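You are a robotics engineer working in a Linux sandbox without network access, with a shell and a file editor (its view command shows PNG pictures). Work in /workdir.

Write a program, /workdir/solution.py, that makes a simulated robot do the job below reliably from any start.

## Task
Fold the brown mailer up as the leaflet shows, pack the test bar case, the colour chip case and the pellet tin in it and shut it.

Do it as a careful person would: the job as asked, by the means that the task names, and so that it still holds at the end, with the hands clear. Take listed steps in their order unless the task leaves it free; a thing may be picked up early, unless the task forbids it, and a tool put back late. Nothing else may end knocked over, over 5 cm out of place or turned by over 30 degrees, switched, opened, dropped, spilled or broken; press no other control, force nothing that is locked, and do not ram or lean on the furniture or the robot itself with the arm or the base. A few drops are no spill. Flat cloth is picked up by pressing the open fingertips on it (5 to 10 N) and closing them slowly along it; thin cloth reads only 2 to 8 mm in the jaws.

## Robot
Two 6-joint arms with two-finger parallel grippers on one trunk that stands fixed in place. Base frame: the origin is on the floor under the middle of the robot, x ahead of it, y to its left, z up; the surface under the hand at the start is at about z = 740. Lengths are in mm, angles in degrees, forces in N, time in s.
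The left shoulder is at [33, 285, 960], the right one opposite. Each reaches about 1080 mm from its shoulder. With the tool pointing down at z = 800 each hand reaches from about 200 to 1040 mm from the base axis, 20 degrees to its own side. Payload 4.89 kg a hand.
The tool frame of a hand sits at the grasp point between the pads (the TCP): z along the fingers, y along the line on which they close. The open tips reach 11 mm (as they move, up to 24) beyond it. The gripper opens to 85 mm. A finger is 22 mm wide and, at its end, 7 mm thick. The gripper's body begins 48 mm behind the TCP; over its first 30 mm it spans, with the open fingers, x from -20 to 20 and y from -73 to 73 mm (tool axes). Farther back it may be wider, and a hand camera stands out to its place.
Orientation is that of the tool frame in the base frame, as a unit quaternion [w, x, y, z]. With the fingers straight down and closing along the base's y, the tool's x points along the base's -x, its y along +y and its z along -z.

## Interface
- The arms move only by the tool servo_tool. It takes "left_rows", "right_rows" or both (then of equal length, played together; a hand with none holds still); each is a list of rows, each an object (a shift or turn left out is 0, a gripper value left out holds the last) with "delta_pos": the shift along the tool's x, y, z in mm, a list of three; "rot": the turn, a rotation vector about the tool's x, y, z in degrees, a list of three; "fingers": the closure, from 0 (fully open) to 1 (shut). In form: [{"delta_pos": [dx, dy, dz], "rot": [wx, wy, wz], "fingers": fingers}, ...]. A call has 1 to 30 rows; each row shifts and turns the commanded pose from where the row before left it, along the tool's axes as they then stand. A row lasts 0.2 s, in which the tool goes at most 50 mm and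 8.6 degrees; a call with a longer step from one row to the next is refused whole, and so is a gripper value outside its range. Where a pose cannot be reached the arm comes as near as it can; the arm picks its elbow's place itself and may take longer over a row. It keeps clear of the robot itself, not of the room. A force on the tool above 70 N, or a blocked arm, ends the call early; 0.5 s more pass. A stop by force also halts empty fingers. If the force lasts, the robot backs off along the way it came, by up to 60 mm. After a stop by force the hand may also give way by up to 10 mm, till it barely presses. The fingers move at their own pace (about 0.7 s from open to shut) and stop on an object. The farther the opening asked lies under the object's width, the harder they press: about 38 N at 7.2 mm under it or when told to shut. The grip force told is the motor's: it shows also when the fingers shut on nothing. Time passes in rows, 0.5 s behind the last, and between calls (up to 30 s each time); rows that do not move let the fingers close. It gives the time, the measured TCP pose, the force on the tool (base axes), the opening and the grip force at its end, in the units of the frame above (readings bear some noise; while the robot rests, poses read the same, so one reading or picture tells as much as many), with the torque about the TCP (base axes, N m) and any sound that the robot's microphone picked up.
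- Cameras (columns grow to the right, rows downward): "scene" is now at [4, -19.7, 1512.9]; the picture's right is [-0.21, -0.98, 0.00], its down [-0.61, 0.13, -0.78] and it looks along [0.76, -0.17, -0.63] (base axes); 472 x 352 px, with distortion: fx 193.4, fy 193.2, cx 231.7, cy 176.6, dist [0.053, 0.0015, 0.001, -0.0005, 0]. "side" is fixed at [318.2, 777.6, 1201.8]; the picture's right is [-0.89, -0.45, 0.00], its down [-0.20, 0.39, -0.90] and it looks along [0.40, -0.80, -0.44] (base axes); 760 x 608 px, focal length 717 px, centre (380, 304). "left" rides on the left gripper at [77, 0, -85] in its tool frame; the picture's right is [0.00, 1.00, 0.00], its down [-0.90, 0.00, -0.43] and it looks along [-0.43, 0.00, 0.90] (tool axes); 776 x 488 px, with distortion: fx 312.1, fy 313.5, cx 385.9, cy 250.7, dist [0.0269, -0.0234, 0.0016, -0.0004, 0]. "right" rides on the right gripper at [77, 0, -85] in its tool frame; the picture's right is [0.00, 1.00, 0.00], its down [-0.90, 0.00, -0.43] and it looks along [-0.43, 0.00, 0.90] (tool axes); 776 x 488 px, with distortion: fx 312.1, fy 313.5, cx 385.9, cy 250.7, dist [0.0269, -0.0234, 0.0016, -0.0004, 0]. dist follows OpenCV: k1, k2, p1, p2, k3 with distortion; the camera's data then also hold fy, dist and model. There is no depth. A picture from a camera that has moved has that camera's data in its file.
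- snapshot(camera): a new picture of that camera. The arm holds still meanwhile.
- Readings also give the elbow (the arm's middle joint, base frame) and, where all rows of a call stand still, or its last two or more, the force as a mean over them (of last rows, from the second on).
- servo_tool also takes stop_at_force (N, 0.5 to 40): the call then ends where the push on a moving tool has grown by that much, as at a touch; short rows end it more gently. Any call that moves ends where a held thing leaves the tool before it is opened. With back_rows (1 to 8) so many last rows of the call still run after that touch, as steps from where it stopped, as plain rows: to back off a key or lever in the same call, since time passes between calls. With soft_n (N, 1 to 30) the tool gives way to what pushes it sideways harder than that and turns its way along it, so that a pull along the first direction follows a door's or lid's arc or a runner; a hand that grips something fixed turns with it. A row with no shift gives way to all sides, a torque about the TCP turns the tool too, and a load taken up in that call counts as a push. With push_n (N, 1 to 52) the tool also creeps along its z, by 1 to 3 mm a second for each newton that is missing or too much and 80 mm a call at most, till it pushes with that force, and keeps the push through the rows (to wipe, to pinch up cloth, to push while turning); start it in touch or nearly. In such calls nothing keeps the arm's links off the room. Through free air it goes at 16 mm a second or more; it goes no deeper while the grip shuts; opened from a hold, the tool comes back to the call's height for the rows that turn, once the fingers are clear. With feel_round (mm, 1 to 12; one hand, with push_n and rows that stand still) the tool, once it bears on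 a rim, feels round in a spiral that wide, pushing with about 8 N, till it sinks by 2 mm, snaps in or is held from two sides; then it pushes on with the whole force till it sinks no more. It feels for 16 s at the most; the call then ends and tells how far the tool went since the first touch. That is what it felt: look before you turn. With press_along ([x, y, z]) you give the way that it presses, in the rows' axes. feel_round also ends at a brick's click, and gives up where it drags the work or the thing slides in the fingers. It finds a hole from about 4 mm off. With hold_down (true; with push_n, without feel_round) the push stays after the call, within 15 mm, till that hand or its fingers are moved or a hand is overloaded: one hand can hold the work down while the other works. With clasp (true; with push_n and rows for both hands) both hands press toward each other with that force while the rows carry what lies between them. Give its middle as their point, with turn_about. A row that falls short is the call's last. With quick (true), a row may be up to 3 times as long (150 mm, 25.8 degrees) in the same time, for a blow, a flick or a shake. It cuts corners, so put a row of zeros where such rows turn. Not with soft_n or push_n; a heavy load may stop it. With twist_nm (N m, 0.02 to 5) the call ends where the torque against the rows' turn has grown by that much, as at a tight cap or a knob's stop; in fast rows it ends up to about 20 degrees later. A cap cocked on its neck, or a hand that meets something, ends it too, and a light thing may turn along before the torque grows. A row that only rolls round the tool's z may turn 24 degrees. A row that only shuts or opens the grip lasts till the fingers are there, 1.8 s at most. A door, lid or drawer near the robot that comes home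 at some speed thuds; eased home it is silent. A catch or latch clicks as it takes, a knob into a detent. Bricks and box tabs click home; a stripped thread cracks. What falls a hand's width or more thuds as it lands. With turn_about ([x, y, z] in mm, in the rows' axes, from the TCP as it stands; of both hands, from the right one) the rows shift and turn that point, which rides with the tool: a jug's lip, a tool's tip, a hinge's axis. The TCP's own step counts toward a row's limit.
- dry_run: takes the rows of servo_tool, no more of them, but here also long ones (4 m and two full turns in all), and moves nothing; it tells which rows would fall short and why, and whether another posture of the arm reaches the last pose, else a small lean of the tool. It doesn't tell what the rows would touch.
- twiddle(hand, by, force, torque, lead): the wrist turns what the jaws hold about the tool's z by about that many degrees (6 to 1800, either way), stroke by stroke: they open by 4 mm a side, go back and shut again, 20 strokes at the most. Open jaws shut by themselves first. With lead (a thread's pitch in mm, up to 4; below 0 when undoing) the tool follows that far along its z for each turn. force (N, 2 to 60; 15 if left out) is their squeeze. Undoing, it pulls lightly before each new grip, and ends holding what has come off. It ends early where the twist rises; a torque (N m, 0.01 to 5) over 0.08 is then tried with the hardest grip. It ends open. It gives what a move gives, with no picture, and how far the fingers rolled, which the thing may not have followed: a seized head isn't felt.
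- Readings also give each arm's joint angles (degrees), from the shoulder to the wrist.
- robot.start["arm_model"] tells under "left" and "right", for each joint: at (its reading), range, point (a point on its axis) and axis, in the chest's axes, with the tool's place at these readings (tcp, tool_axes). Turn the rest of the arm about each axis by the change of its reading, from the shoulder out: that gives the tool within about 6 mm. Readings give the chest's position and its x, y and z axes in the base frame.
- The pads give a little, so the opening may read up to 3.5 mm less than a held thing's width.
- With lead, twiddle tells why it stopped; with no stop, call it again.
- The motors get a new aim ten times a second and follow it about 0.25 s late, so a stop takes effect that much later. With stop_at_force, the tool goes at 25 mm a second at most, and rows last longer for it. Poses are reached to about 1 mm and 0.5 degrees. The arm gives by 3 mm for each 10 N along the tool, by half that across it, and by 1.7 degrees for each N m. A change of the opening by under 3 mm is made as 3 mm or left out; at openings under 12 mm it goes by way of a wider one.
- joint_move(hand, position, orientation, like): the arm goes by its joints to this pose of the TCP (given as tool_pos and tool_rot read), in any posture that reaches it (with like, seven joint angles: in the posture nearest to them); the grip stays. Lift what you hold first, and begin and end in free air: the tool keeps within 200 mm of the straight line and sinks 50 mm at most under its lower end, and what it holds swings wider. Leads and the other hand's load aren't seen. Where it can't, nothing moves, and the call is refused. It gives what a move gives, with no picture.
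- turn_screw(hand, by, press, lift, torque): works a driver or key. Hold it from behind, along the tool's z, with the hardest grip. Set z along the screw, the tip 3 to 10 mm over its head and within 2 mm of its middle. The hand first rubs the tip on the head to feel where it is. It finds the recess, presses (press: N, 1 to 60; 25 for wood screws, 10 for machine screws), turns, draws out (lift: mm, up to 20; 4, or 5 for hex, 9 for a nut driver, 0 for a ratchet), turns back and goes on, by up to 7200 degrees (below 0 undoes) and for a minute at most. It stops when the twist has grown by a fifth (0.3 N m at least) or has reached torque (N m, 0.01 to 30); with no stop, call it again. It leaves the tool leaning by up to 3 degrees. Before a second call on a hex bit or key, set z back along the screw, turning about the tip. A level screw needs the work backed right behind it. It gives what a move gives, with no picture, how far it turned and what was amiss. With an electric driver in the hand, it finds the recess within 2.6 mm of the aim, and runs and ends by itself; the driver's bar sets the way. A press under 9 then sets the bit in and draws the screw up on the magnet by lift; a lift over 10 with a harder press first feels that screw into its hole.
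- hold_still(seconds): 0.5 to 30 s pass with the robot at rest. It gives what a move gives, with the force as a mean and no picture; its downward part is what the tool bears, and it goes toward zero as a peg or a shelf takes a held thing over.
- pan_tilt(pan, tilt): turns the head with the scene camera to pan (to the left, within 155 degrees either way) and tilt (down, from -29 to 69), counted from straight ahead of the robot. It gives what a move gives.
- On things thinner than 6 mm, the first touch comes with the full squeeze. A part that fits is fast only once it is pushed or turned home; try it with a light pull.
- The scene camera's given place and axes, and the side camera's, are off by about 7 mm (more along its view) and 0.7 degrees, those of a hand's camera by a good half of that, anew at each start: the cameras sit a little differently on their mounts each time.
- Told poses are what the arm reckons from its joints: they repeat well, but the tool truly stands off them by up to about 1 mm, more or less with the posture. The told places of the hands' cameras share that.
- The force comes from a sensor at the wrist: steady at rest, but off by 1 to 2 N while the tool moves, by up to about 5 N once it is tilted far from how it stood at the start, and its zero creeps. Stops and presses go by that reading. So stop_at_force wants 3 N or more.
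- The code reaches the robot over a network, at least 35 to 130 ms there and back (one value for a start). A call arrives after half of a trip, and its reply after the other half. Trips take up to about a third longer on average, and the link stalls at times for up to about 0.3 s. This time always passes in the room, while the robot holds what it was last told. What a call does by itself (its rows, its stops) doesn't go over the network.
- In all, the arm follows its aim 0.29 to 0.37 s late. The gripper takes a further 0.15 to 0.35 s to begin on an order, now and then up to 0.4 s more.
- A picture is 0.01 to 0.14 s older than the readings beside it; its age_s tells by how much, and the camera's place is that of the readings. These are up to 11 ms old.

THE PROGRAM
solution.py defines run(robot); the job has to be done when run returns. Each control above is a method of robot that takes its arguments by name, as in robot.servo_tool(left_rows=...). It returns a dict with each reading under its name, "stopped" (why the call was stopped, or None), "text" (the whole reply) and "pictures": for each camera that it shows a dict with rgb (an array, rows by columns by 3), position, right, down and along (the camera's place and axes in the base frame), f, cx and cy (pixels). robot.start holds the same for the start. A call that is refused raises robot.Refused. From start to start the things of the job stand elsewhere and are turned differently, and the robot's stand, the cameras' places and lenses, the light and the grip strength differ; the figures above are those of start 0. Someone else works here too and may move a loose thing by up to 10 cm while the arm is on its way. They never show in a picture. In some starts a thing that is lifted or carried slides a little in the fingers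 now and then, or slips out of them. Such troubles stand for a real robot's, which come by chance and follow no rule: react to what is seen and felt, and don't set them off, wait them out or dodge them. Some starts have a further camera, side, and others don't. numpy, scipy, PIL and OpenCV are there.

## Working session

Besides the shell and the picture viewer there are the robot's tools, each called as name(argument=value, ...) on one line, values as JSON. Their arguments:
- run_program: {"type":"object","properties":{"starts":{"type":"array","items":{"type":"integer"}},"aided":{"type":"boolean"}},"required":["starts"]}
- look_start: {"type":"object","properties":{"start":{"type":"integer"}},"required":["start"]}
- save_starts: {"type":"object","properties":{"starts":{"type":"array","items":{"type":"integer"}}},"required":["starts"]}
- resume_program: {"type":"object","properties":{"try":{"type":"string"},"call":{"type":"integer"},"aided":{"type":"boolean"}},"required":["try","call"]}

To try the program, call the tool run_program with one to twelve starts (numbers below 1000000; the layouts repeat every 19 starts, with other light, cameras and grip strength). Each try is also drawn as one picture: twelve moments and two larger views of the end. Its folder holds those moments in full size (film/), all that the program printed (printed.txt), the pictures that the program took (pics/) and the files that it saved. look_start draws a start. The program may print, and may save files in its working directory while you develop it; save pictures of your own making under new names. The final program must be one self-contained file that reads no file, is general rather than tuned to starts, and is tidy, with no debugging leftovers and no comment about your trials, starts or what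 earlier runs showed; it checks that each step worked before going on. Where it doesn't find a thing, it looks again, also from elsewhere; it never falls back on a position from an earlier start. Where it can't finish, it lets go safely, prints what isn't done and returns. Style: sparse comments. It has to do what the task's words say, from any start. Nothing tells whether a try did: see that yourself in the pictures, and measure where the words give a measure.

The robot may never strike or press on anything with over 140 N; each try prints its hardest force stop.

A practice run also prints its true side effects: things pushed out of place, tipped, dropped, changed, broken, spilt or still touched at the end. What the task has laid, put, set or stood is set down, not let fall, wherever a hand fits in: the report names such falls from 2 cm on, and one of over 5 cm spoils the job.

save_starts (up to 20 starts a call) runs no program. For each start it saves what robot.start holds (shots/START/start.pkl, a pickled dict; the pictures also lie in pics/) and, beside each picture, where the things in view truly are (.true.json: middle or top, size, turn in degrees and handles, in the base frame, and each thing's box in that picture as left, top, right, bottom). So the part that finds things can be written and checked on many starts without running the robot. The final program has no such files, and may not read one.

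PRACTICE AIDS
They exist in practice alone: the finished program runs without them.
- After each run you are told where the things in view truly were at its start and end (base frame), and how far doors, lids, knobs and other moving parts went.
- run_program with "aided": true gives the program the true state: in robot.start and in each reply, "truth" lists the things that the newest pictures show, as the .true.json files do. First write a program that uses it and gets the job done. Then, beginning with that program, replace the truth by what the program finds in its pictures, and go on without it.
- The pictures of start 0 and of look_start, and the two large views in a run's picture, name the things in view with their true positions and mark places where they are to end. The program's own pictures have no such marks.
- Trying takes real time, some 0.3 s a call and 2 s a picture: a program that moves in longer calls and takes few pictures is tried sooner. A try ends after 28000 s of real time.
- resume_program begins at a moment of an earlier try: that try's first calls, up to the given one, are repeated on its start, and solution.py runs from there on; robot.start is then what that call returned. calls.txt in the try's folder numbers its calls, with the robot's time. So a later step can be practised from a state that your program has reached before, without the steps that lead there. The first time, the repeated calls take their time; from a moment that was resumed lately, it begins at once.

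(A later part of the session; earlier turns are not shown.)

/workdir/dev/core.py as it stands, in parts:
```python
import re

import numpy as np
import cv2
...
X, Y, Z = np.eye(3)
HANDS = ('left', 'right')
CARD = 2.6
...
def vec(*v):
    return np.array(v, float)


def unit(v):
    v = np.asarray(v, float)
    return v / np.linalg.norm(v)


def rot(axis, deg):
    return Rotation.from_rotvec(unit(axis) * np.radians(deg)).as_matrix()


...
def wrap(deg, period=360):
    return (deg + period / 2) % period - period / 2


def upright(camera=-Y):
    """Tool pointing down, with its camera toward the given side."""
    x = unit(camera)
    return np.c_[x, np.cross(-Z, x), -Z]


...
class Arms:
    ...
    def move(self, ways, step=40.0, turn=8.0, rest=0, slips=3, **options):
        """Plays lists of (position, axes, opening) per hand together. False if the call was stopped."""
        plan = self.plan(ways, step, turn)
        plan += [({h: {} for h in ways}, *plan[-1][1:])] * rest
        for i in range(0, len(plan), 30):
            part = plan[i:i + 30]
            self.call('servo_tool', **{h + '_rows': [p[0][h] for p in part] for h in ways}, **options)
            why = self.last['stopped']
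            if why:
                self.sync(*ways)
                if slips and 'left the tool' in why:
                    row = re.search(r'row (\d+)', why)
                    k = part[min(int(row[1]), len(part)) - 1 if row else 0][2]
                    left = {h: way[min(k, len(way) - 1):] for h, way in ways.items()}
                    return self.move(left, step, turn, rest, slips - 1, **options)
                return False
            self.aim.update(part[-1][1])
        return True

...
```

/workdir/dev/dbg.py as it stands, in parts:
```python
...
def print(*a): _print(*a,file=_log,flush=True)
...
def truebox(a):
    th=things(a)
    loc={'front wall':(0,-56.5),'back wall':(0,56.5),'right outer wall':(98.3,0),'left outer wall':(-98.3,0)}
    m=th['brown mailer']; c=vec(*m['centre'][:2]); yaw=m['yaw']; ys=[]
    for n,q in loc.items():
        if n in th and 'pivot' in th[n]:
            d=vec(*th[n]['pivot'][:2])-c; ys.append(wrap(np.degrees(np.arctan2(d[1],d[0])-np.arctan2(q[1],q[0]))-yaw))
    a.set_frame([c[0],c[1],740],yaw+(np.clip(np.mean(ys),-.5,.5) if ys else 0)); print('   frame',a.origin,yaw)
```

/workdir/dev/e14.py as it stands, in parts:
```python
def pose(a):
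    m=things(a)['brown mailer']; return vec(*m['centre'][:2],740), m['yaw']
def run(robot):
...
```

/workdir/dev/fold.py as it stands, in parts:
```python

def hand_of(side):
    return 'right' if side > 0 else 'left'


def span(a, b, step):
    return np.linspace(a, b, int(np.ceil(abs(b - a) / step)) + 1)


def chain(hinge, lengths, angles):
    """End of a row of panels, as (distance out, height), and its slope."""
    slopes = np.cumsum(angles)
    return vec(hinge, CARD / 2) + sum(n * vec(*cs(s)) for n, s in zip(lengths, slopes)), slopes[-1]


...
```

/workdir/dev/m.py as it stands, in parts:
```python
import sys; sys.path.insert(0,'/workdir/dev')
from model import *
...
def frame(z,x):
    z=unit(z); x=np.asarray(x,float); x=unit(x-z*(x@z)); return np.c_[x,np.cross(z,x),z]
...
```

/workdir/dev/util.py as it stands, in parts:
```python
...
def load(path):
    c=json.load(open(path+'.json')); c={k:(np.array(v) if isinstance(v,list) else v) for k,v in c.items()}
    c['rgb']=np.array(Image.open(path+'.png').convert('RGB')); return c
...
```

View /workdir/tmp/g.png

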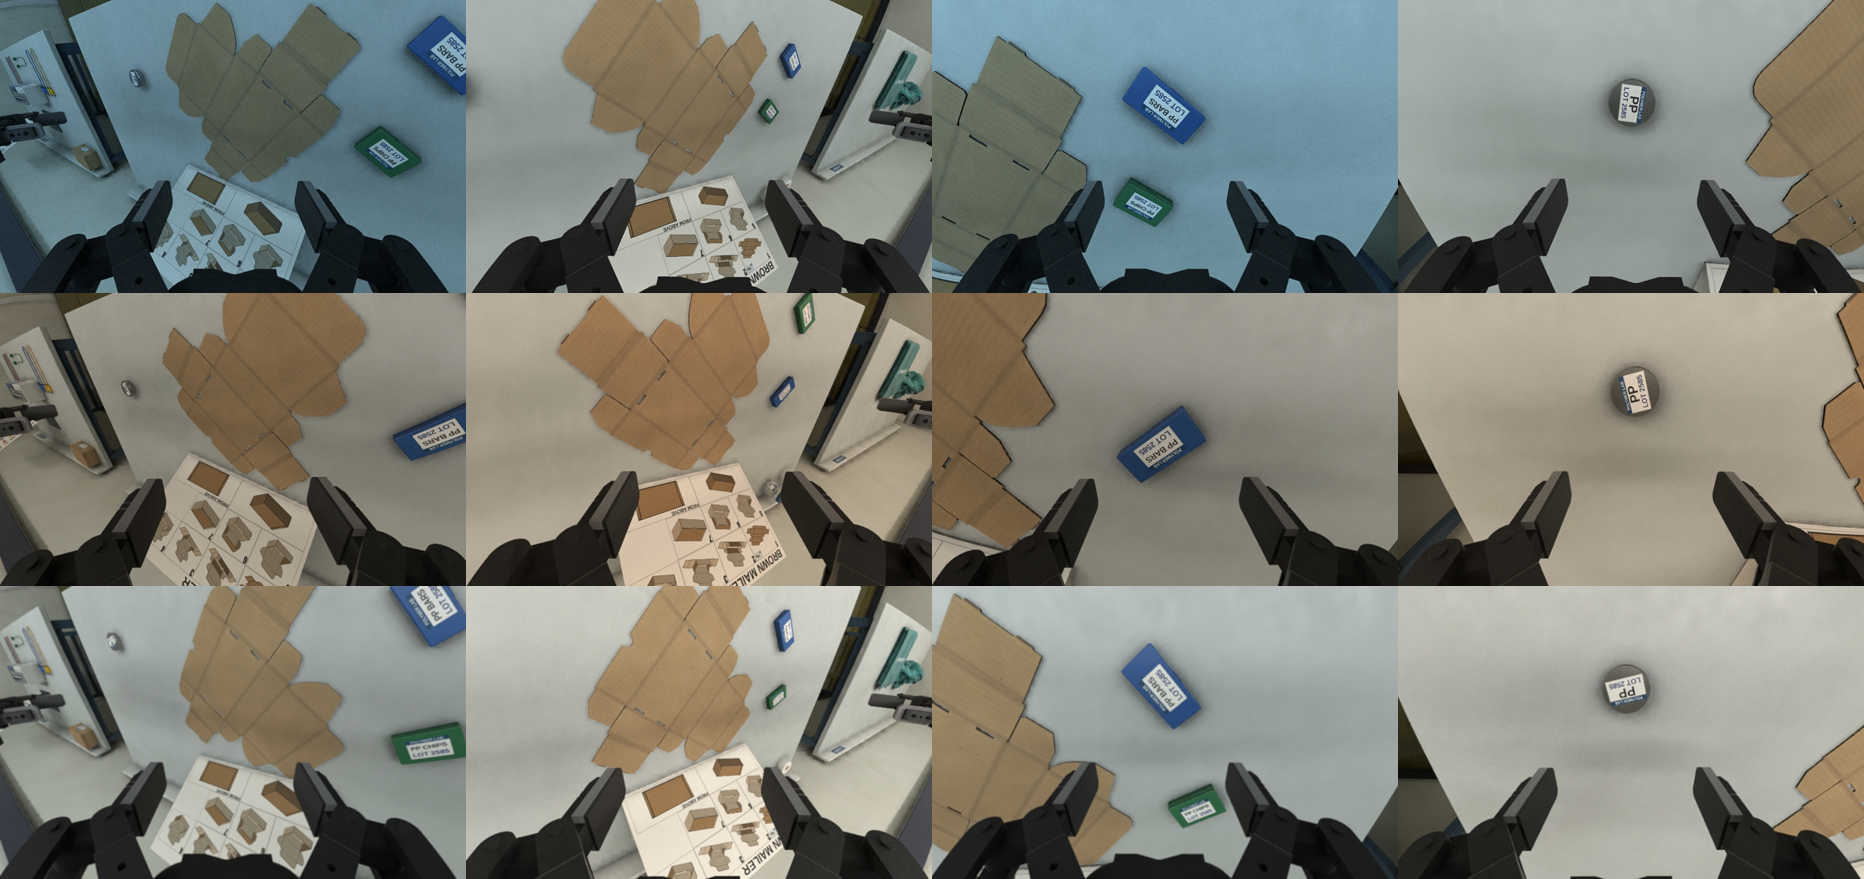

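```bash
cd /workdir && cat > dev/see.py <<'E'


def mirrored(half):
    return half + [(-u, v) for u, v in reversed(half)]


def blank():
    """The flat mailer: for each panel its parent, a point and the axis of its crease, and its outline."""
    panels = {
        'base': (None, None, None, mirrored([(98.3, -56.5), (98.3, 56.5)])),
        'front': ('base', -56.5 * Y, -X, mirrored([(0, -108.5), (8, -111.5), (11, -119.5), (95.5, -119.5), (95.5, -56.5)])),
        'back': ('base', 56.5 * Y, X, mirrored([(95.5, 56.5), (95.5, 119.6)])),
        'lid': ('back', 119.6 * Y, X, mirrored([(87, 119.6), (87, 229)])),
        'tuck': ('lid', 229 * Y, X, mirrored([(82, 229), (82, 270), (77, 281), (66, 285)]))}
    ear = [(95, 60), (143, 60), (148, 65), (148, 102), (124, 116), (95, 117.5)]
    for side in SIDES:
        hand = hand_of(side)
        for name, parent, crease, outline in (
                ('front ear', 'front', 95, [(u, -v) for u, v in ear]),
                ('back ear', 'back', 95, ear),
                ('wall', 'base', 98.3, [(98.3, -58.5), (161.3, -58.5), (161.3, 58.5), (98.3, 58.5)]),
                ('top', hand + ' wall', 161.3, [(161.3, -54.5), (168.2, -54.5), (168.2, 54.5), (161.3, 54.5)]),
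                ('inner', hand + ' top', 168.2, [(168.2, -54.5), (230, -51), (230, 51), (168.2, 54.5)]),
                ('wing', 'lid', 87, [(87, 121), (102, 126), (118, 137), (132, 153), (141, 170), (141, 205), (87, 222)])):
            panels[f'{hand} {name}'] = parent, side * crease * X, -side * Y, [(side * u, v) for u, v in outline]
    return panels


PANELS = blank()
POSE = ('x', 'y', 'yaw')
MOUNTS = {hand: [f'{hand} camera {i}' for i in range(6)] for hand in HANDS}


def edge_marks(outline):
    """Points along an outline, each with its outward normal."""
    corners = np.array(outline, float)
    turn = np.sign(cv2.contourArea(corners.astype(np.float32), True))
    marks = []
    for a, b in zip(corners, np.roll(corners, -1, 0)):
        length, d = np.linalg.norm(b - a), unit(b - a)
        if length > 15:
            marks += [(*(a + d * t), turn * d[1], -turn * d[0]) for t in span(4, length - 4, 5)]
    return np.array(marks)


MARKS = {name: edge_marks(panel[3]) for name, panel in PANELS.items()}


def placed(state):
    """Axes and origin of each panel in the base frame."""
    frames = {}
    for name, (parent, point, axis, _) in PANELS.items():
        if parent is None:
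            frames[name] = rot(Z, state['yaw']), vec(state['x'], state['y'], state['z'] + CARD / 2)
        else:
            (R, t), D = frames[parent], rot(axis, state[name])
            frames[name] = R @ D, t + R @ (point - D @ point)
    return frames


def sample(image, px):
    px = px.astype(np.float32)
    return cv2.remap(image, px[..., 0], px[..., 1], cv2.INTER_LINEAR)


class Picture:
    def __init__(self, camera, data):
        self.camera, self.data, self.rgb = camera, data, data['rgb'].astype(np.float32)
        self.position = vec(*data['position'])
        self.axes = np.array([data['right'], data['down'], data['along']], float).T
        self.free = np.ones(self.rgb.shape[:2], bool)
        if camera in HANDS:
            self.free[int(data['cy']) + 45:] = False

    def balance(self, white):
        """Sorts the pixels into card and table, given the table's colour."""
        self.colour = self.rgb / np.float32(white)
        r, g, b = cv2.split(cv2.GaussianBlur(self.colour, (0, 0), 0.8))
        self.light = (r + g + b) / 3 + 1e-3
        self.warmth = self.colour[..., 0] - self.colour[..., 2]
        self.card = (r - b > 0.27 * self.light) & (r - g > 0.15 * self.light) & (self.light > 0.1) & self.free
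        self.table = (abs(r - b) < 0.2 * self.light) & (abs(r - g) < 0.12 * self.light) & (self.light > 0.5) & self.free

    def eye(self, state):
        if self.camera not in MOUNTS:
            return self.position, self.axes
        fix = vec(*(state[k] for k in MOUNTS[self.camera]))
        return self.position + self.axes @ fix[:3], self.axes @ cv2.Rodrigues(np.radians(fix[3:]))[0]

    def project(self, points, state):
        position, axes = self.eye(state)
        p, data = (points - position) @ axes, self.data
        depth = np.maximum(p[..., 2], 1e-3)
        x, y = np.clip(p[..., 0] / depth, -1.8, 1.8), np.clip(p[..., 1] / depth, -1.4, 1.4)
        k1, k2, p1, p2, k3 = data.get('dist', [0] * 5)
        r2 = np.minimum(x * x + y * y, 2.6)
        grow = 1 + r2 * (k1 + r2 * (k2 + r2 * k3))
        x, y = x * grow + 2 * p1 * x * y + p2 * (r2 + 2 * x * x), y * grow + 2 * p2 * x * y + p1 * (r2 + 2 * y * y)
        return np.stack([data['f'] * x + data['cx'], data.get('fy', data['f']) * y + data['cy']], -1)

    def face(self, frame, flat):
        """Points on the side of a panel that this camera sees."""
        R, t = frame
        return np.asarray(flat) @ R[:, :2].T + t + R[:, 2] * np.sign((self.position - t) @ R[:, 2]) * CARD / 2

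    def silhouette(self, state, frames):
        mask = np.zeros(self.free.shape, np.uint8)
        for name, panel in PANELS.items():
            px = self.project(self.face(frames[name], panel[3]), state)
            cv2.fillPoly(mask, [np.round(px * 8).astype(np.int32)], 1, shift=3)
        return mask

    def misfit(self, state, frames):
        """The number of pixels that speak against a state, less those that speak for it."""
        mask = self.silhouette(state, frames).view(bool)
        return np.count_nonzero(mask & self.table) - np.count_nonzero(mask & self.card)

    def edges(self, state, frames, within):
        """Finds the card's edge near each mark on the outline: marks, their normals and the edge's offset."""
        mask = self.silhouette(state, frames).astype(np.float32)
        steps = np.arange(-within - 5, within + 5.1, 0.5)
        found, tried = {}, 0
        for name, marks in MARKS.items():
            at = lambda flat: self.project(self.face(frames[name], flat), state)
            px, along = at(marks[:, :2]), at(marks[:, :2] + marks[:, [3, 2]] * (-1, 1))
            normal = (along - px)[:, ::-1] * (1, -1)
            normal /= np.linalg.norm(normal, axis=1, keepdims=True) + 1e-9
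            normal *= np.sign(((at(marks[:, :2] + marks[:, 2:]) - px) * normal).sum(1))[:, None]
            line = lambda image, d: sample(np.float32(image), px[:, None] + normal[:, None] * d[:, None])
            outer = (line(mask, vec(2, 4, 7)).max(1) < 0.5) & (line(mask, vec(-2, -4)).min(1) > 0.5)
            outer &= line(self.free, vec(-5, 5)).min(1) > 0.9
            if not outer.any():
                continue
            card, table, warmth = (line(image, steps) for image in (self.card, self.table, self.warmth))
            fall = np.maximum(warmth[:, :-2] - warmth[:, 2:], 0)
            rows = []
            for i in np.flatnonzero(outer):
                ends = [k for k in np.flatnonzero((card[i, :-1] >= 0.5) & (card[i, 1:] < 0.5))
                        if 9 < k < len(steps) - 10 and card[i, k - 5] > 0.5 and table[i, k + 9] > 0.5]
                tried += card[i].max() > 0.5 or table[i].max() > 0.5
                if ends:
                    k = min(ends, key=lambda k: abs(steps[k]))
                    weight = fall[i, k - 6:k + 4] ** 2 + 1e-9
                    offset = weight @ steps[k - 5:k + 5] / weight.sum()
                    rows.append((*marks[i, :2], *normal[i], px[i] @ normal[i] + offset))
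            if rows:
                found[name] = np.array(rows)
        return found, tried


def settle(state, errors, loose, scale, rounds=3):
    """Robust least squares over the loose entries of a state; loose maps each to its guess and spread."""
    keys = list(loose)
    guess, spread = np.array([loose[k] for k in keys], float).T
    for _ in range(rounds):
        e = errors(state)
        J = np.array([(errors({**state, k: state[k] + 0.02}) - e) / 0.02 for k in keys]).T
        weight = 0.3 / (1 + (e / scale) ** 2)
        off = (vec(*(state[k] for k in keys)) - guess) / spread ** 2
        step = np.linalg.solve(J.T @ (J * weight[:, None]) + np.diag(spread ** -2), J.T @ (e * weight) + off)
        state = {**state, **{k: state[k] - d for k, d in zip(keys, step)}}
    return state


def fit(pictures, state, spreads, searches=(12, 6, 3, 2)):
    """Lays the mailer's outline on the pictures; gives the state and the share of the outline that was met."""
    loose = {k: (state[k], s) for k, s in spreads.items()}
    for within in searches:
        frames = placed(state)
        edges = [picture.edges(state, frames, within) for picture in pictures]

        def errors(state):
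            frames = placed(state)
            return np.concatenate([(picture.project(picture.face(frames[name], rows[:, :2]), state) * rows[:, 2:4]).sum(1)
                                   - rows[:, 4] for picture, (found, _) in zip(pictures, edges) for name, rows in found.items()])
        if sum(len(rows) for found, _ in edges for rows in found.values()) < 20:
            return state, 0.0
        state = settle(state, errors, loose, within / 4)
    fit.last = errors(state), edges
    return state, np.count_nonzero(abs(errors(state)) < 1.2) / sum(tried for _, tried in edges)


def scan(pictures, state, key, values):
    """Tries values for one entry of a state and keeps the best; a change has to pay."""
    def cost(value):
        trial = {**state, key: value}
        frames = placed(trial)
        return sum(picture.misfit(trial, frames) for picture in pictures) + 2 * abs(value - state[key])
    return {**state, key: min(values, key=cost)}
E
python3 - <<'E'
s=open('/workdir/dev/fold.py').read()
a=s.index('def hand_of'); b=s.index('def chain')
helpers=s[a:b]
open('/workdir/dev/fold.py','w').write(s[:a]+s[b:])
c=open('/workdir/dev/core.py').read()
c=c.replace("def upright(",helpers+"def upright(").replace("HANDS = ('left', 'right')","HANDS, SIDES = ('left', 'right'), (-1, 1)")
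c=c.replace("return Rotation.from_rotvec(unit(axis) * np.radians(deg)).as_matrix()","return cv2.Rodrigues(unit(axis) * np.radians(deg))[0]")
open('/workdir/dev/core.py','w').write(c)
E
cat > dev/v.py <<'E'
import sys,glob,pickle,time,json; sys.path.insert(0,'/workdir/dev')
import util
from PIL import Image
exec(open('/workdir/dev/core.py').read()+open('/workdir/dev/see.py').read())
np.set_printoptions(precision=2,suppress=True,linewidth=200)
def pic(path):
    path=path.rsplit('.png',1)[0]; return Picture(path.split('_')[-1],util.load(path))
def blank_state(x,y,yaw): return {**{k:0.0 for k in PANELS},**{k:0.0 for h in HANDS for k in MOUNTS[h]},'x':x,'y':y,'z':740.,'yaw':yaw}
def ringwhite(p,st):
    m=p.silhouette(st,placed(st)); ring=(cv2.dilate(m,np.ones((61,61),np.uint8))>cv2.dilate(m,np.ones((21,21),np.uint8)))&p.free
    px=p.rgb[ring]; px=px[px.sum(1)>=np.percentile(px.sum(1),50)]
    return np.median(px,0)
def truepose(th):
    # least squares over all listed centres of a flat blank
    C={'':(0,0),'front wall':(0,-88),'back wall':(0,88.05),'lid':(0,174.3),'tuck flap':(0,257)}
    A=[];B=[]
    for n,t in th.items():
        n=n.replace('brown mailer','').strip(); s=1 if n.startswith('right') else -1
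        q=C.get(n) or {'outer wall':(s*129.8,0),'wall top':(s*164.75,0),'inner wall':(s*199.1,0)}.get(n.split(' ',1)[-1])
        if q is not None and 'centre' in t: A.append(complex(*q));B.append(complex(*t['centre'][:2]))
    A=np.array(A);B=np.array(B); r=((B-B.mean())*np.conj(A-A.mean())).sum(); r/=abs(r); c=B.mean()-r*A.mean()
    return c.real,c.imag,np.degrees(np.angle(r)),np.abs(c+r*A-B).max(),len(A)
def overlay(p,st,scale=1):
    im=p.rgb.astype(np.uint8).copy(); im=cv2.resize(im,None,fx=scale,fy=scale,interpolation=cv2.INTER_CUBIC); fr=placed(st)
    for n,pn in PANELS.items():
        px=(p.project(p.face(fr[n],pn[3]),st)+.5)*scale-.5; cv2.polylines(im,[np.round(px*8).astype(np.int32)],True,(255,0,255),1,cv2.LINE_AA,3)
    return im
E
cat > tmp/cal.py <<'E'
exec(open('/workdir/dev/v.py').read())
res={}
for r in ('032_start1','032_start15','032_start11'):
    fs=sorted(glob.glob(f'runs/{r}/pics/*_left.png')+glob.glob(f'runs/{r}/pics/*_right.png'))[-9:-3]
    tp=truepose(pickle.load(open(f'runs/{r}/th.pkl','rb'))); print(r,'true',np.array(tp))
    st=blank_state(tp[0]+4,tp[1]-4,tp[2]+1); P=[pic(f) for f in fs]
    for p in P: w=ringwhite(p,st); p.balance(w)
    for p in P:
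        s,q=fit([p],st,dict(x=20,y=20,yaw=10)); print('  ',p.camera,vec(s['x'],s['y'],s['yaw'])-tp[:3],round(q,2),ringwhite(p,st))
    t=time.time()
    sp=dict(x=20,y=20,yaw=10,**{k:(3 if i<3 else .4) for h in HANDS for i,k in enumerate(MOUNTS[h])})
    s,q=fit(P,st,sp); print('  all',vec(s['x'],s['y'],s['yaw'])-tp[:3],round(q,2),'rms',np.median(abs(fit.last[0]))*1.48,len(fit.last[0]),time.time()-t)
    for h in HANDS: print('    ',h,vec(*(s[k] for k in MOUNTS[h])))
    for p in P:
        s2,q=fit([p],s,dict(x=20,y=20,yaw=10)); print('  ',p.camera,vec(s2['x'],s2['y'],s2['yaw'])-tp[:3],round(q,2))
    res[r]=(s,fs)
pickle.dump(res,open('tmp/cal.pkl','wb'))
E
python3 tmp/cal.py
```

```text
032_start1 true [779.74  50.09 141.36   0.64   8.  ]
   left [ 5.4  -1.53 -0.28] 0.26 [106. 140. 156.]
   right [-2.6   2.39 -0.72] 0.83 [162. 171. 167.]
   left [ 5.15 -7.51 -0.89] 0.3 [118. 156. 173.]
   left [ 2.11 -2.55 -0.99] 0.3 [113. 148. 164.]
   right [-2.39 -1.73 -0.63] 0.46 [177. 187. 183.]
   right [ 1.39  1.79 -0.97] 0.75 [176. 186. 182.]
  all [-0.43  0.12 -0.31] 0.93 rms 0.5706511860524063 1343 1.2988486289978027
     left [ -0.29   0.52 -12.3    0.04  -0.23   0.24]
     right [-1.51  1.47 -3.13 -0.29  0.09 -0.45]
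   left [-0.38 -0.12 -0.28] 0.97
   right [-0.58  0.33 -0.29] 0.91
   left [ 0.08 -0.22 -0.35] 0.96
   left [-0.58 -0.38 -0.36] 0.95
   right [-0.68  0.64 -0.23] 0.97
   right [-0.97  0.59 -0.25] 0.94
032_start15 true [823.58 -69.52  46.56   0.67   8.  ]
   left [0.07 0.97 0.93] 0.47 [147. 145. 134.]
   right [-10.73   6.07   0.22] 0.41 [178. 168. 151.]
   left [2.59 3.51 0.72] 0.59 [158. 156. 144.]
   left [ 1.05 -4.66  0.45] 0.33 [167. 164. 152.]
   right [-9.09 -8.47 -0.  ] 0.46 [195. 184. 165.]
   right [ 4.51  8.49 -0.15] 0.33 [205. 193. 173.]
  all [0.77 0.44 0.57] 0.9 rms 0.5196952469850424 1246 1.258021354675293
     left [-2.54 -0.04  7.62 -0.    0.36  0.16]
     right [-6.13  4.3   7.31 -0.56 -0.05 -0.55]
   left [1.31 0.71 0.72] 0.9
   right [0.55 0.48 0.49] 0.97
   left [1.6  0.54 0.62] 0.96
   left [1.48 0.47 0.68] 0.93
   right [0.56 0.55 0.59] 0.9
   right [0.37 0.27 0.59] 0.89
032_start11 true [703.78   3.26 -38.78   0.74   9.  ]
   left [ 1.92 -2.14  0.79] 0.48 [162. 171. 167.]
   right [-2.56 -5.34  0.26] 0.9 [199. 200. 190.]
   left [ 1.68 -0.45  0.01] 0.43 [176. 184. 181.]
   left [ 0.89 -1.33 -0.06] 0.48 [170. 178. 175.]
   right [ 3.48 -3.8   0.16] 0.91 [223. 224. 212.]
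   right [-5.1   1.7   0.18] 0.82 [189. 189. 179.]
  all [ 0.86 -0.31  0.28] 0.88 rms 0.5774076428805666 1283 1.2439351081848145
     left [ 2.58  3.45 -5.65 -0.21 -0.17 -0.37]
     right [ 4.11  2.07  2.25 -0.07  0.05 -0.01]
   left [ 1.6  -0.56  0.43] 0.98
   right [ 0.49 -0.07  0.2 ] 1.0
   left [ 2.42 -0.98  0.35] 0.87
   left [ 1.7  -0.88  0.32] 0.96
   right [-0.24  0.48  0.14] 0.95
   right [ 0.44 -0.45  0.27] 0.96<string>:19: RuntimeWarning: invalid value encountered in divide
```

```bash
cd /workdir && cat > tmp/outl.py <<'E'
exec(open('/workdir/dev/v.py').read())
res=pickle.load(open('tmp/cal.pkl','rb'))
step=0.3
u=np.arange(0,245,step); v=np.arange(295,-130,-step)
acc=0;n=0
for r,(s,fs) in res.items():
    for f in fs:
        p=pic(f); p.balance(ringwhite(p,s))
        s2,q=fit([p],s,dict(x=20,y=20,yaw=10))
        for sg in (1,-1):
            P=vec(s2['x'],s2['y'],742.6)+(sg*u[None,:,None]*X+v[:,None,None]*Y)@rot(Z,s2['yaw']).T
            px=p.project(P,s2); ok=sample(np.float32(p.free),px)>.99
            acc=acc+sample(p.warmth,px)*ok; n=n+ok
A=acc/np.maximum(n,1); A/=np.median(A[A>.2]); np.save('tmp/A.npy',A)
im=np.repeat((np.clip(A,0,1.2)*200).astype(np.uint8)[...,None],3,2).copy()
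for nme,pn in PANELS.items():
    px=np.array(pn[3])*(1,-1)/step+(0,295/step); cv2.polylines(im,[np.round(px*8).astype(np.int32)],True,(255,0,0),1,cv2.LINE_AA,3)
Image.fromarray(im).save('tmp/o.png')
cs_,_=cv2.findContours((A>.5).astype(np.uint8),cv2.RETR_EXTERNAL,cv2.CHAIN_APPROX_NONE)
c=max(cs_,key=len); c=cv2.approxPolyDP(c,1.6,True)[:,0]
print([(round(float(a*step),1),round(float(295-b*step),1)) for a,b in c])
E
python3 tmp/outl.py
```

```text
[(0.0, 286.6), (0.0, -109.1), (5.7, -110.6), (8.4, -113.0), (10.8, -117.8), (12.3, -119.3), (15.6, -119.9), (92.7, -119.6), (99.3, -117.2), (122.7, -115.7), (144.9, -103.7), (147.6, -100.7), (147.9, -67.4), (147.3, -64.1), (144.3, -59.9), (144.9, -58.7), (146.7, -58.1), (159.9, -57.8), (161.4, -57.2), (163.5, -54.2), (166.2, -53.3), (182.7, -53.3), (226.8, -50.9), (229.5, -49.4), (229.8, -42.8), (231.9, -38.6), (231.9, -21.5), (229.8, -16.1), (229.8, 16.6), (231.9, 21.1), (231.6, 39.1), (229.8, 43.0), (229.8, 48.1), (228.3, 50.5), (226.2, 51.1), (179.1, 53.5), (165.0, 53.5), (160.2, 57.7), (147.6, 58.0), (144.3, 59.5), (147.6, 65.2), (147.6, 100.0), (147.0, 101.5), (144.6, 103.6), (122.7, 115.6), (98.1, 117.4), (90.3, 121.6), (91.5, 123.1), (97.5, 124.6), (105.0, 127.9), (113.7, 133.9), (125.4, 145.9), (137.4, 162.7), (140.7, 168.4), (141.3, 171.1), (141.3, 199.9), (140.4, 203.8), (133.5, 207.1), (90.9, 221.8), (88.2, 223.9), (87.6, 228.1), (82.8, 231.7), (82.2, 234.1), (82.5, 262.9), (81.0, 271.6), (76.8, 279.1), (70.5, 283.9), (67.2, 285.4), (60.6, 286.6)]<string>:19: RuntimeWarning: invalid value encountered in divide
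```

View /workdir/tmp/o.png

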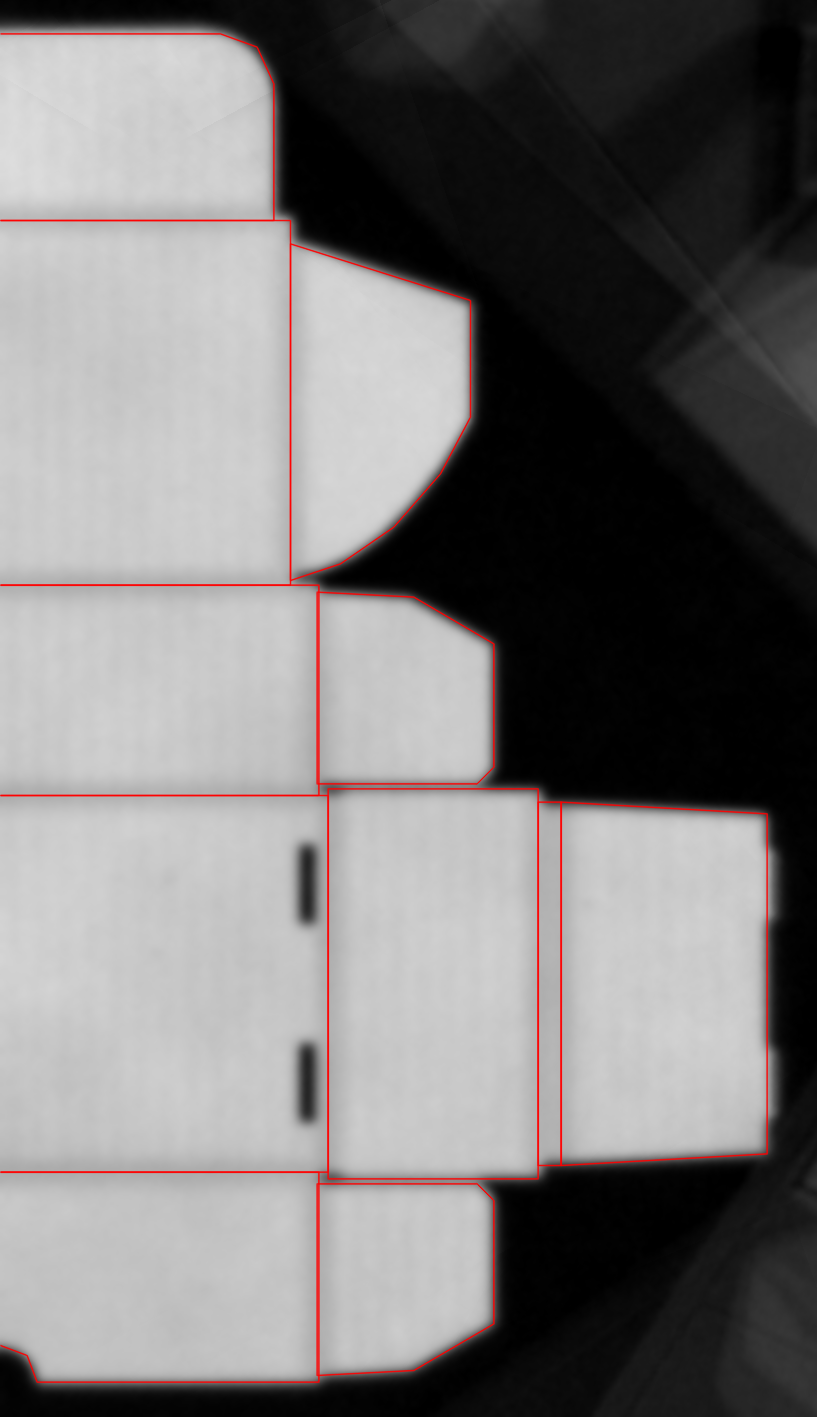

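```bash
cd /workdir && python3 - <<'E'
s=open('dev/see.py').read()
s=s.replace("mirrored([(0, -108.5), (8, -111.5), (11, -119.5), (95.5, -119.5), (95.5, -56.5)])","mirrored([(7, -111), (12, -119.7), (95.5, -119.7), (95.5, -56.5)])")
s=s.replace("mirrored([(87, 119.6), (87, 229)])","mirrored([(87.5, 119.6), (87.5, 229)])")
s=s.replace("[(82, 229), (82, 270), (77, 281), (66, 285)]","[(82.4, 229), (82.4, 266), (79, 277), (72, 283.5), (62, 286.6)]")
s=s.replace("ear = [(95, 60), (143, 60), (148, 65), (148, 102), (124, 116), (95, 117.5)]","""ear = [(95, 60), (144, 60), (147.8, 65), (147.8, 102), (123, 115.7), (95, 117.5)]
    wing = [(87, 121.5), (101, 126), (114, 134), (126, 146.5), (141.3, 168.5), (141.3, 204.3), (87, 223)]
    inner = [(168.2, 53.7), (229.8, 51), (229.8, 41), (232, 39), (232, 21), (229.8, 19)]""")
s=s.replace("[(98.3, -58.5), (161.3, -58.5), (161.3, 58.5), (98.3, 58.5)]","[(98.3, -58), (161.3, -58), (161.3, 58), (98.3, 58)]")
s=s.replace("[(161.3, -54.5), (168.2, -54.5), (168.2, 54.5), (161.3, 54.5)]","[(161.3, -54), (168.2, -54), (168.2, 54), (161.3, 54)]")
s=s.replace("[(168.2, -54.5), (230, -51), (230, 51), (168.2, 54.5)]","inner + [(u, -v) for u, v in reversed(inner)]")
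s=s.replace("[(87, 121), (102, 126), (118, 137), (132, 153), (141, 170), (141, 205), (87, 222)]","wing")
s=s.replace("self.free[int(data['cy']) + 45:] = False","self.free[int(data['cy']) + 55:] = False")
s=s.replace("""    def eye(self, state):""","""    def brightest(self, state):
        \"\"\"The colour of the table top, which is the lightest large thing in a wide view.\"\"\"
        px = self.project(grid((760, 0), 200, 480, 10, state['z']), state)
        rgb = sample(self.rgb, px)[sample(self.free, px) > 0.9]
        low, high = np.percentile(rgb[:, 2], (55, 85))
        return np.median(rgb[(rgb[:, 2] >= low) & (rgb[:, 2] <= high)], 0)

    def eye(self, state):""")
s=s.replace("""    return cv2.remap(image, px[..., 0], px[..., 1], cv2.INTER_LINEAR)
""","""    return cv2.remap(np.float32(image), px[..., 0], px[..., 1], cv2.INTER_LINEAR)


def grid(middle, half_x, half_y, step, z):
    x, y = (m + np.arange(-half, half, step) for m, half in zip(middle, (half_x, half_y)))
    return np.stack(np.broadcast_arrays(x[None], y[:, None], z), -1).astype(float)
""").replace("sample(np.float32(image), px[:, None]","sample(image, px[:, None]")
s=s.replace("""POSE = ('x', 'y', 'yaw')
""","""BAR, CHIPS, TIN = 'test bar case', 'colour chip case', 'pellet tin'
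SIZES = {BAR: (92, 44, 18), CHIPS: (78, 50, 17), TIN: (52, 52, 18)}
MIDDLE = vec(0, 47, 0)
""")
s+='''

def find_edge(picture, state):
    """How far ahead the table begins."""
    points = grid((600, 0), 330, 420, 3, state['z'])
    top = sample(picture.table | picture.card & (picture.light > 0.45), picture.project(points, state)) > 0.5
    top = cv2.morphologyEx(np.uint8(top), cv2.MORPH_OPEN, np.ones((1, 15), np.uint8))
    return float(np.median(points[0, top.argmax(1), 0]))


def find_blank(picture, state):
    """The place of the flat mailer, roughly, or None."""
    points = grid((740, 0), 420, 520, 4, state['z'])
    card = sample(picture.card & (picture.light > 0.4), picture.project(points, state)) > 0.5
    count, labels, stats, _ = cv2.connectedComponentsWithStats(np.uint8(card))
    if count < 2 or stats[1:, 4].max() * 16 < 40000:
        return None
    middle = points[labels == 1 + stats[1:, 4].argmax()].mean(0)

    def turned(yaw):
        x, y, _ = middle - rot(Z, yaw) @ MIDDLE
        return {**state, 'x': x, 'y': y, 'yaw': yaw}
    return hunt([picture], min(map(turned, range(-180, 180, 6)), key=lambda s: picture.misfit(s, placed(s))), 0.3)


def hunt(pictures, state, width=1.0):
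    """Searches for a mailer that is not where it was thought to be."""
    for share in (width, width / 2, width / 4):
        for key, size in (('x', 130), ('y', 130), ('yaw', 30)):
            state = scan(pictures, state, key, state[key] + share * size * np.linspace(-1, 1, 15))
    return state


def find_case(picture, state, name, points):
    length, width, height = SIZES[name]
    r, g, b = cv2.split(cv2.GaussianBlur(picture.colour, (0, 0), 0.6))
    tint = np.minimum(b - g, b - r) if name == BAR else np.minimum(g - r, g - b)
    painted = (tint > (0.3 if name == BAR else 0.17) * picture.light) & (picture.light > 0.06) & picture.free
    step = points[0, 1, 0] - points[0, 0, 0]
    shadows = []
    for z in (1, height - 1):
        mask = np.uint8(sample(painted, picture.project(points + z * Z, state)) > 0.5)
        count, labels = cv2.connectedComponents(cv2.dilate(mask, np.ones((int(18 / step),) * 2, np.uint8)))
        if count < 2:
            return None
        largest = 1 + np.bincount(labels[mask > 0], minlength=count)[1:].argmax()
        hull = cv2.convexHull(cv2.findNonZero(mask * (labels == largest)))
        shadows.append(cv2.fillConvexPoly(np.zeros_like(mask), hull, 1) > 0)
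    # What the case covers both at its foot and at its top is its footprint.
    inside = points[shadows[0] & shadows[1]][:, :2]
    if len(inside) * step ** 2 < 0.25 * length * width:
        return None
    (x, y), (a, b), turn = cv2.minAreaRect(np.float32(inside))
    error = max(abs(max(a, b) + step - length), abs(min(a, b) + step - width))
    return Thing(vec(x, y, state['z']), turn if a > b else turn + 90, error < 7)


def find_tin(picture, state, points):
    length, _, height = SIZES[TIN]
    step = points[0, 1, 0] - points[0, 0, 0]
    px = picture.project(points + height * Z, state)
    light = cv2.GaussianBlur(np.log(sample(picture.light, px) + 0.05), (0, 0), 1.0)
    seen = cv2.erode(np.uint8(sample(picture.free, px) > 0.99), np.ones((9, 9), np.uint8))
    down, across = (g * seen for g in np.gradient(light))
    strength = across ** 2 + down ** 2 + 0.025 ** 2
    n = int(length / 2 / step) + 3
    y, x = np.mgrid[-n:n + 1, -n:n + 1] * step
    ring, angle = np.exp(-((np.hypot(x, y) - length / 2) / step) ** 2), np.arctan2(y, x)
    ring /= ring.sum()
    score = (cv2.filter2D((across ** 2 - down ** 2) / strength, -1, ring * np.cos(2 * angle))
             + cv2.filter2D(2 * across * down / strength, -1, ring * np.sin(2 * angle)))
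    tint = sample(abs(picture.warmth) > 0.3 * picture.light, px)
    score -= np.maximum(cv2.blur(tint, (n + 1,) * 2) - 0.35, 0)
    best = np.unravel_index(score.argmax(), score.shape)
    find_tin.last = score, best
    return Thing(points[best], None, score[best] > 0.55) if score[best] > 0.35 else None


def find_thing(picture, state, name, points):
    return find_tin(picture, state, points) if name == TIN else find_case(picture, state, name, points)
'''
s=s.replace("MOUNTS = {","Thing = namedtuple('Thing', 'place yaw sure')\nMOUNTS = {")
open('dev/see.py','w').write(s)
c=open('dev/core.py').read()
c=c.replace("import re\n","import re\nfrom collections import namedtuple\n")
open('dev/core.py','w').write(c)
E
cat > tmp/sv.py <<'E'
exec(open('/workdir/dev/v.py').read())
for n in range(19):
    p=pic(f'shots/{n}/pics/000_scene'); st=blank_state(0,0,0); p.balance(p.brightest(st))
    th={t['name']:t for t in json.load(open(f'shots/{n}/pics/000_scene.true.json'))['things']}
    t=time.time(); e=find_edge(p,st); s=find_blank(p,st); m=th['brown mailer']
    s2,q=fit([p],s,dict(x=20,y=20,yaw=10),(4,2,2))
    o=f"{n} edge={e:.0f} d={vec(s2['x']-m['centre'][0],s2['y']-m['centre'][1],wrap(s2['yaw']-m['yaw'])).round(0)} q={q:.2f}"
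    for k in SIZES:
        pts=grid((e+245,0),225,580,3,740); r=find_thing(p,st,k,pts)
        if r is None or k not in th: o+=f' | {k[:4]} {r is None} {k in th}'; continue
        o+=f" | {(r.place-th[k]['centre'])[:2].round(0)}"+(f" {wrap(r.yaw-th[k]['yaw'],180):.0f}" if r.yaw is not None else '')
        if k==TIN:
            sc,b=find_tin.last; o+=f' s={sc[b]:.2f}'; sc=sc.copy(); sc[max(0,b[0]-15):b[0]+15,max(0,b[1]-15):b[1]+15]=0; o+=f' 2nd={sc.max():.2f}'
    print(o,f'{time.time()-t:.1f}s')
res=pickle.load(open('tmp/cal.pkl','rb'))
for r,(st,fs) in res.items():
    th=pickle.load(open(f'runs/{r}/th.pkl','rb')); W={}
    for f in fs[:2]: p=pic(f); W[p.camera]=p.brightest(st)
    al=sorted(glob.glob(f'runs/{r}/pics/*_left.png')+glob.glob(f'runs/{r}/pics/*_right.png'))[-3:]
    for f,k in zip(al,SIZES):
        p=pic(f); p.balance(W[p.camera]); t=time.time()
        x=find_thing(p,st,k,grid(th[k]['centre'][:2],150,150,0.7,740))
        print(r,k,(x.place-th[k]['centre'])[:2],x.sure,wrap(x.yaw-th[k]['yaw'],180) if x.yaw is not None else find_tin.last[0].max(),round(time.time()-t,2))
E
python3 tmp/sv.py
```

```text
0 edge=462 d=[-5. -4. -0.] q=0.95 | [-1. -4.] -3 | [-4. -3.] -5 | [ 66. 631.] s=0.64 2nd=0.56 0.5s
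1 edge=468 d=[ 2. -1.  1.] q=0.97 | [-1. -3.] 1 | [-13.  -1.] 29 | [-46. 687.] s=0.65 2nd=0.61 0.6s
2 edge=375 d=[10. -3.  0.] q=0.90 | [ 7. -0.] -3 | [-0.  8.] 33 | [ 96. 625.] s=0.62 2nd=0.60 0.6s
3 edge=381 d=[12. -7.  1.] q=0.99 | test True True | [-5. -4.] 34 | [-258.  682.] s=0.63 2nd=0.61 0.6s
4 edge=534 d=[14.  0. -0.] q=0.97 | [17.  5.] -0 | colo True True | [ 68. 754.] s=0.62 2nd=0.54 0.6s
5 edge=510 d=[-6. 16.  0.] q=0.60 | [-10.  -0.] -1 | [-22.   0.] -14 | [-92. 648.] s=0.54 2nd=0.53 0.5s
6 edge=522 d=[ 9.  4. -0.] q=0.99 | [ 8. 11.] 4 | [3. 1.] -22 | [-23. 555.] s=0.54 2nd=0.51 0.5s
7 edge=417 d=[-1. -1. -0.] q=0.98 | test True True | [-4. -2.] 2 | [-211.  654.] s=0.61 2nd=0.58 0.5s
8 edge=513 d=[-16.  18.  -0.] q=0.67 | test True True | [-13.   7.] -0 | [-55. 592.] s=0.60 2nd=0.59 0.6s
9 edge=417 d=[ 0. 11. -0.] q=0.81 | test True True | [-14.   6.] 31 | [ 19. 726.] s=0.62 2nd=0.60 0.5s
10 edge=378 d=[7. 5. 0.] q=0.82 | [4. 8.] 3 | [6. 3.] 5 | [-208.  598.] s=0.64 2nd=0.50 0.5s
11 edge=423 d=[ 6. -9. -0.] q=0.99 | [-18. -28.] -86 | [ 3. -9.] 2 | [-15. 739.] s=0.65 2nd=0.61 0.5s
12 edge=549 d=[-20.  12.  -1.] q=0.72 | [-20.  11.] 5 | [-36.  14.] 31 | [-41.  23.] s=0.58 2nd=0.57 0.5s
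13 edge=465 d=[-2.  0.  0.] q=0.94 | test True True | [-4. -3.] -1 | [-122.  666.] s=0.67 2nd=0.59 0.5s
14 edge=522 d=[10. -4.  0.] q=0.99 | test True True | [ 6. -3.] -9 | [171. 617.] s=0.64 2nd=0.61 0.5s
15 edge=501 d=[-16.   5.  -0.] q=0.91 | test True True | [-28.   1.] 35 | [-193.  749.] s=0.63 2nd=0.53 0.5s
16 edge=552 d=[-11.   3.   0.] q=0.96 | [-16.  -1.] -3 | [-15.   1.] 0 | [-77. 754.] s=0.65 2nd=0.55 0.5s
17 edge=471 d=[ 4. 13.  1.] q=0.95 | test True True | colo True True | [-10.  20.] s=0.56 2nd=0.55 0.5s
18 edge=507 d=[-7. -2. -1.] q=0.89 | [-3.  0.] 1 | [-15.  -2.] 28 | [-88. 718.] s=0.60 2nd=0.59 0.5s
032_start1 test bar case [-1.49  0.4 ] True -0.45366668701171875 0.06
032_start1 colour chip case [-1.56  0.77] True -0.7538337707519531 0.05
032_start1 pellet tin [-1.6  0.5] True 0.862809 0.06
032_start15 test bar case [1.03 0.68] True 1.0 0.05
032_start15 colour chip case [0.78 0.52] True 0.8476371765136719 0.05
032_start15 pellet tin [-0.9  0.5] True 0.8292928 0.07
032_start11 test bar case [0.96 0.13] True -0.18487167358398438 0.06
032_start11 colour chip case [1.52 0.07] True 0.4655570983886719 0.05
032_start11 pellet tin [-0.9  1.2] True 0.8532525 0.06
```

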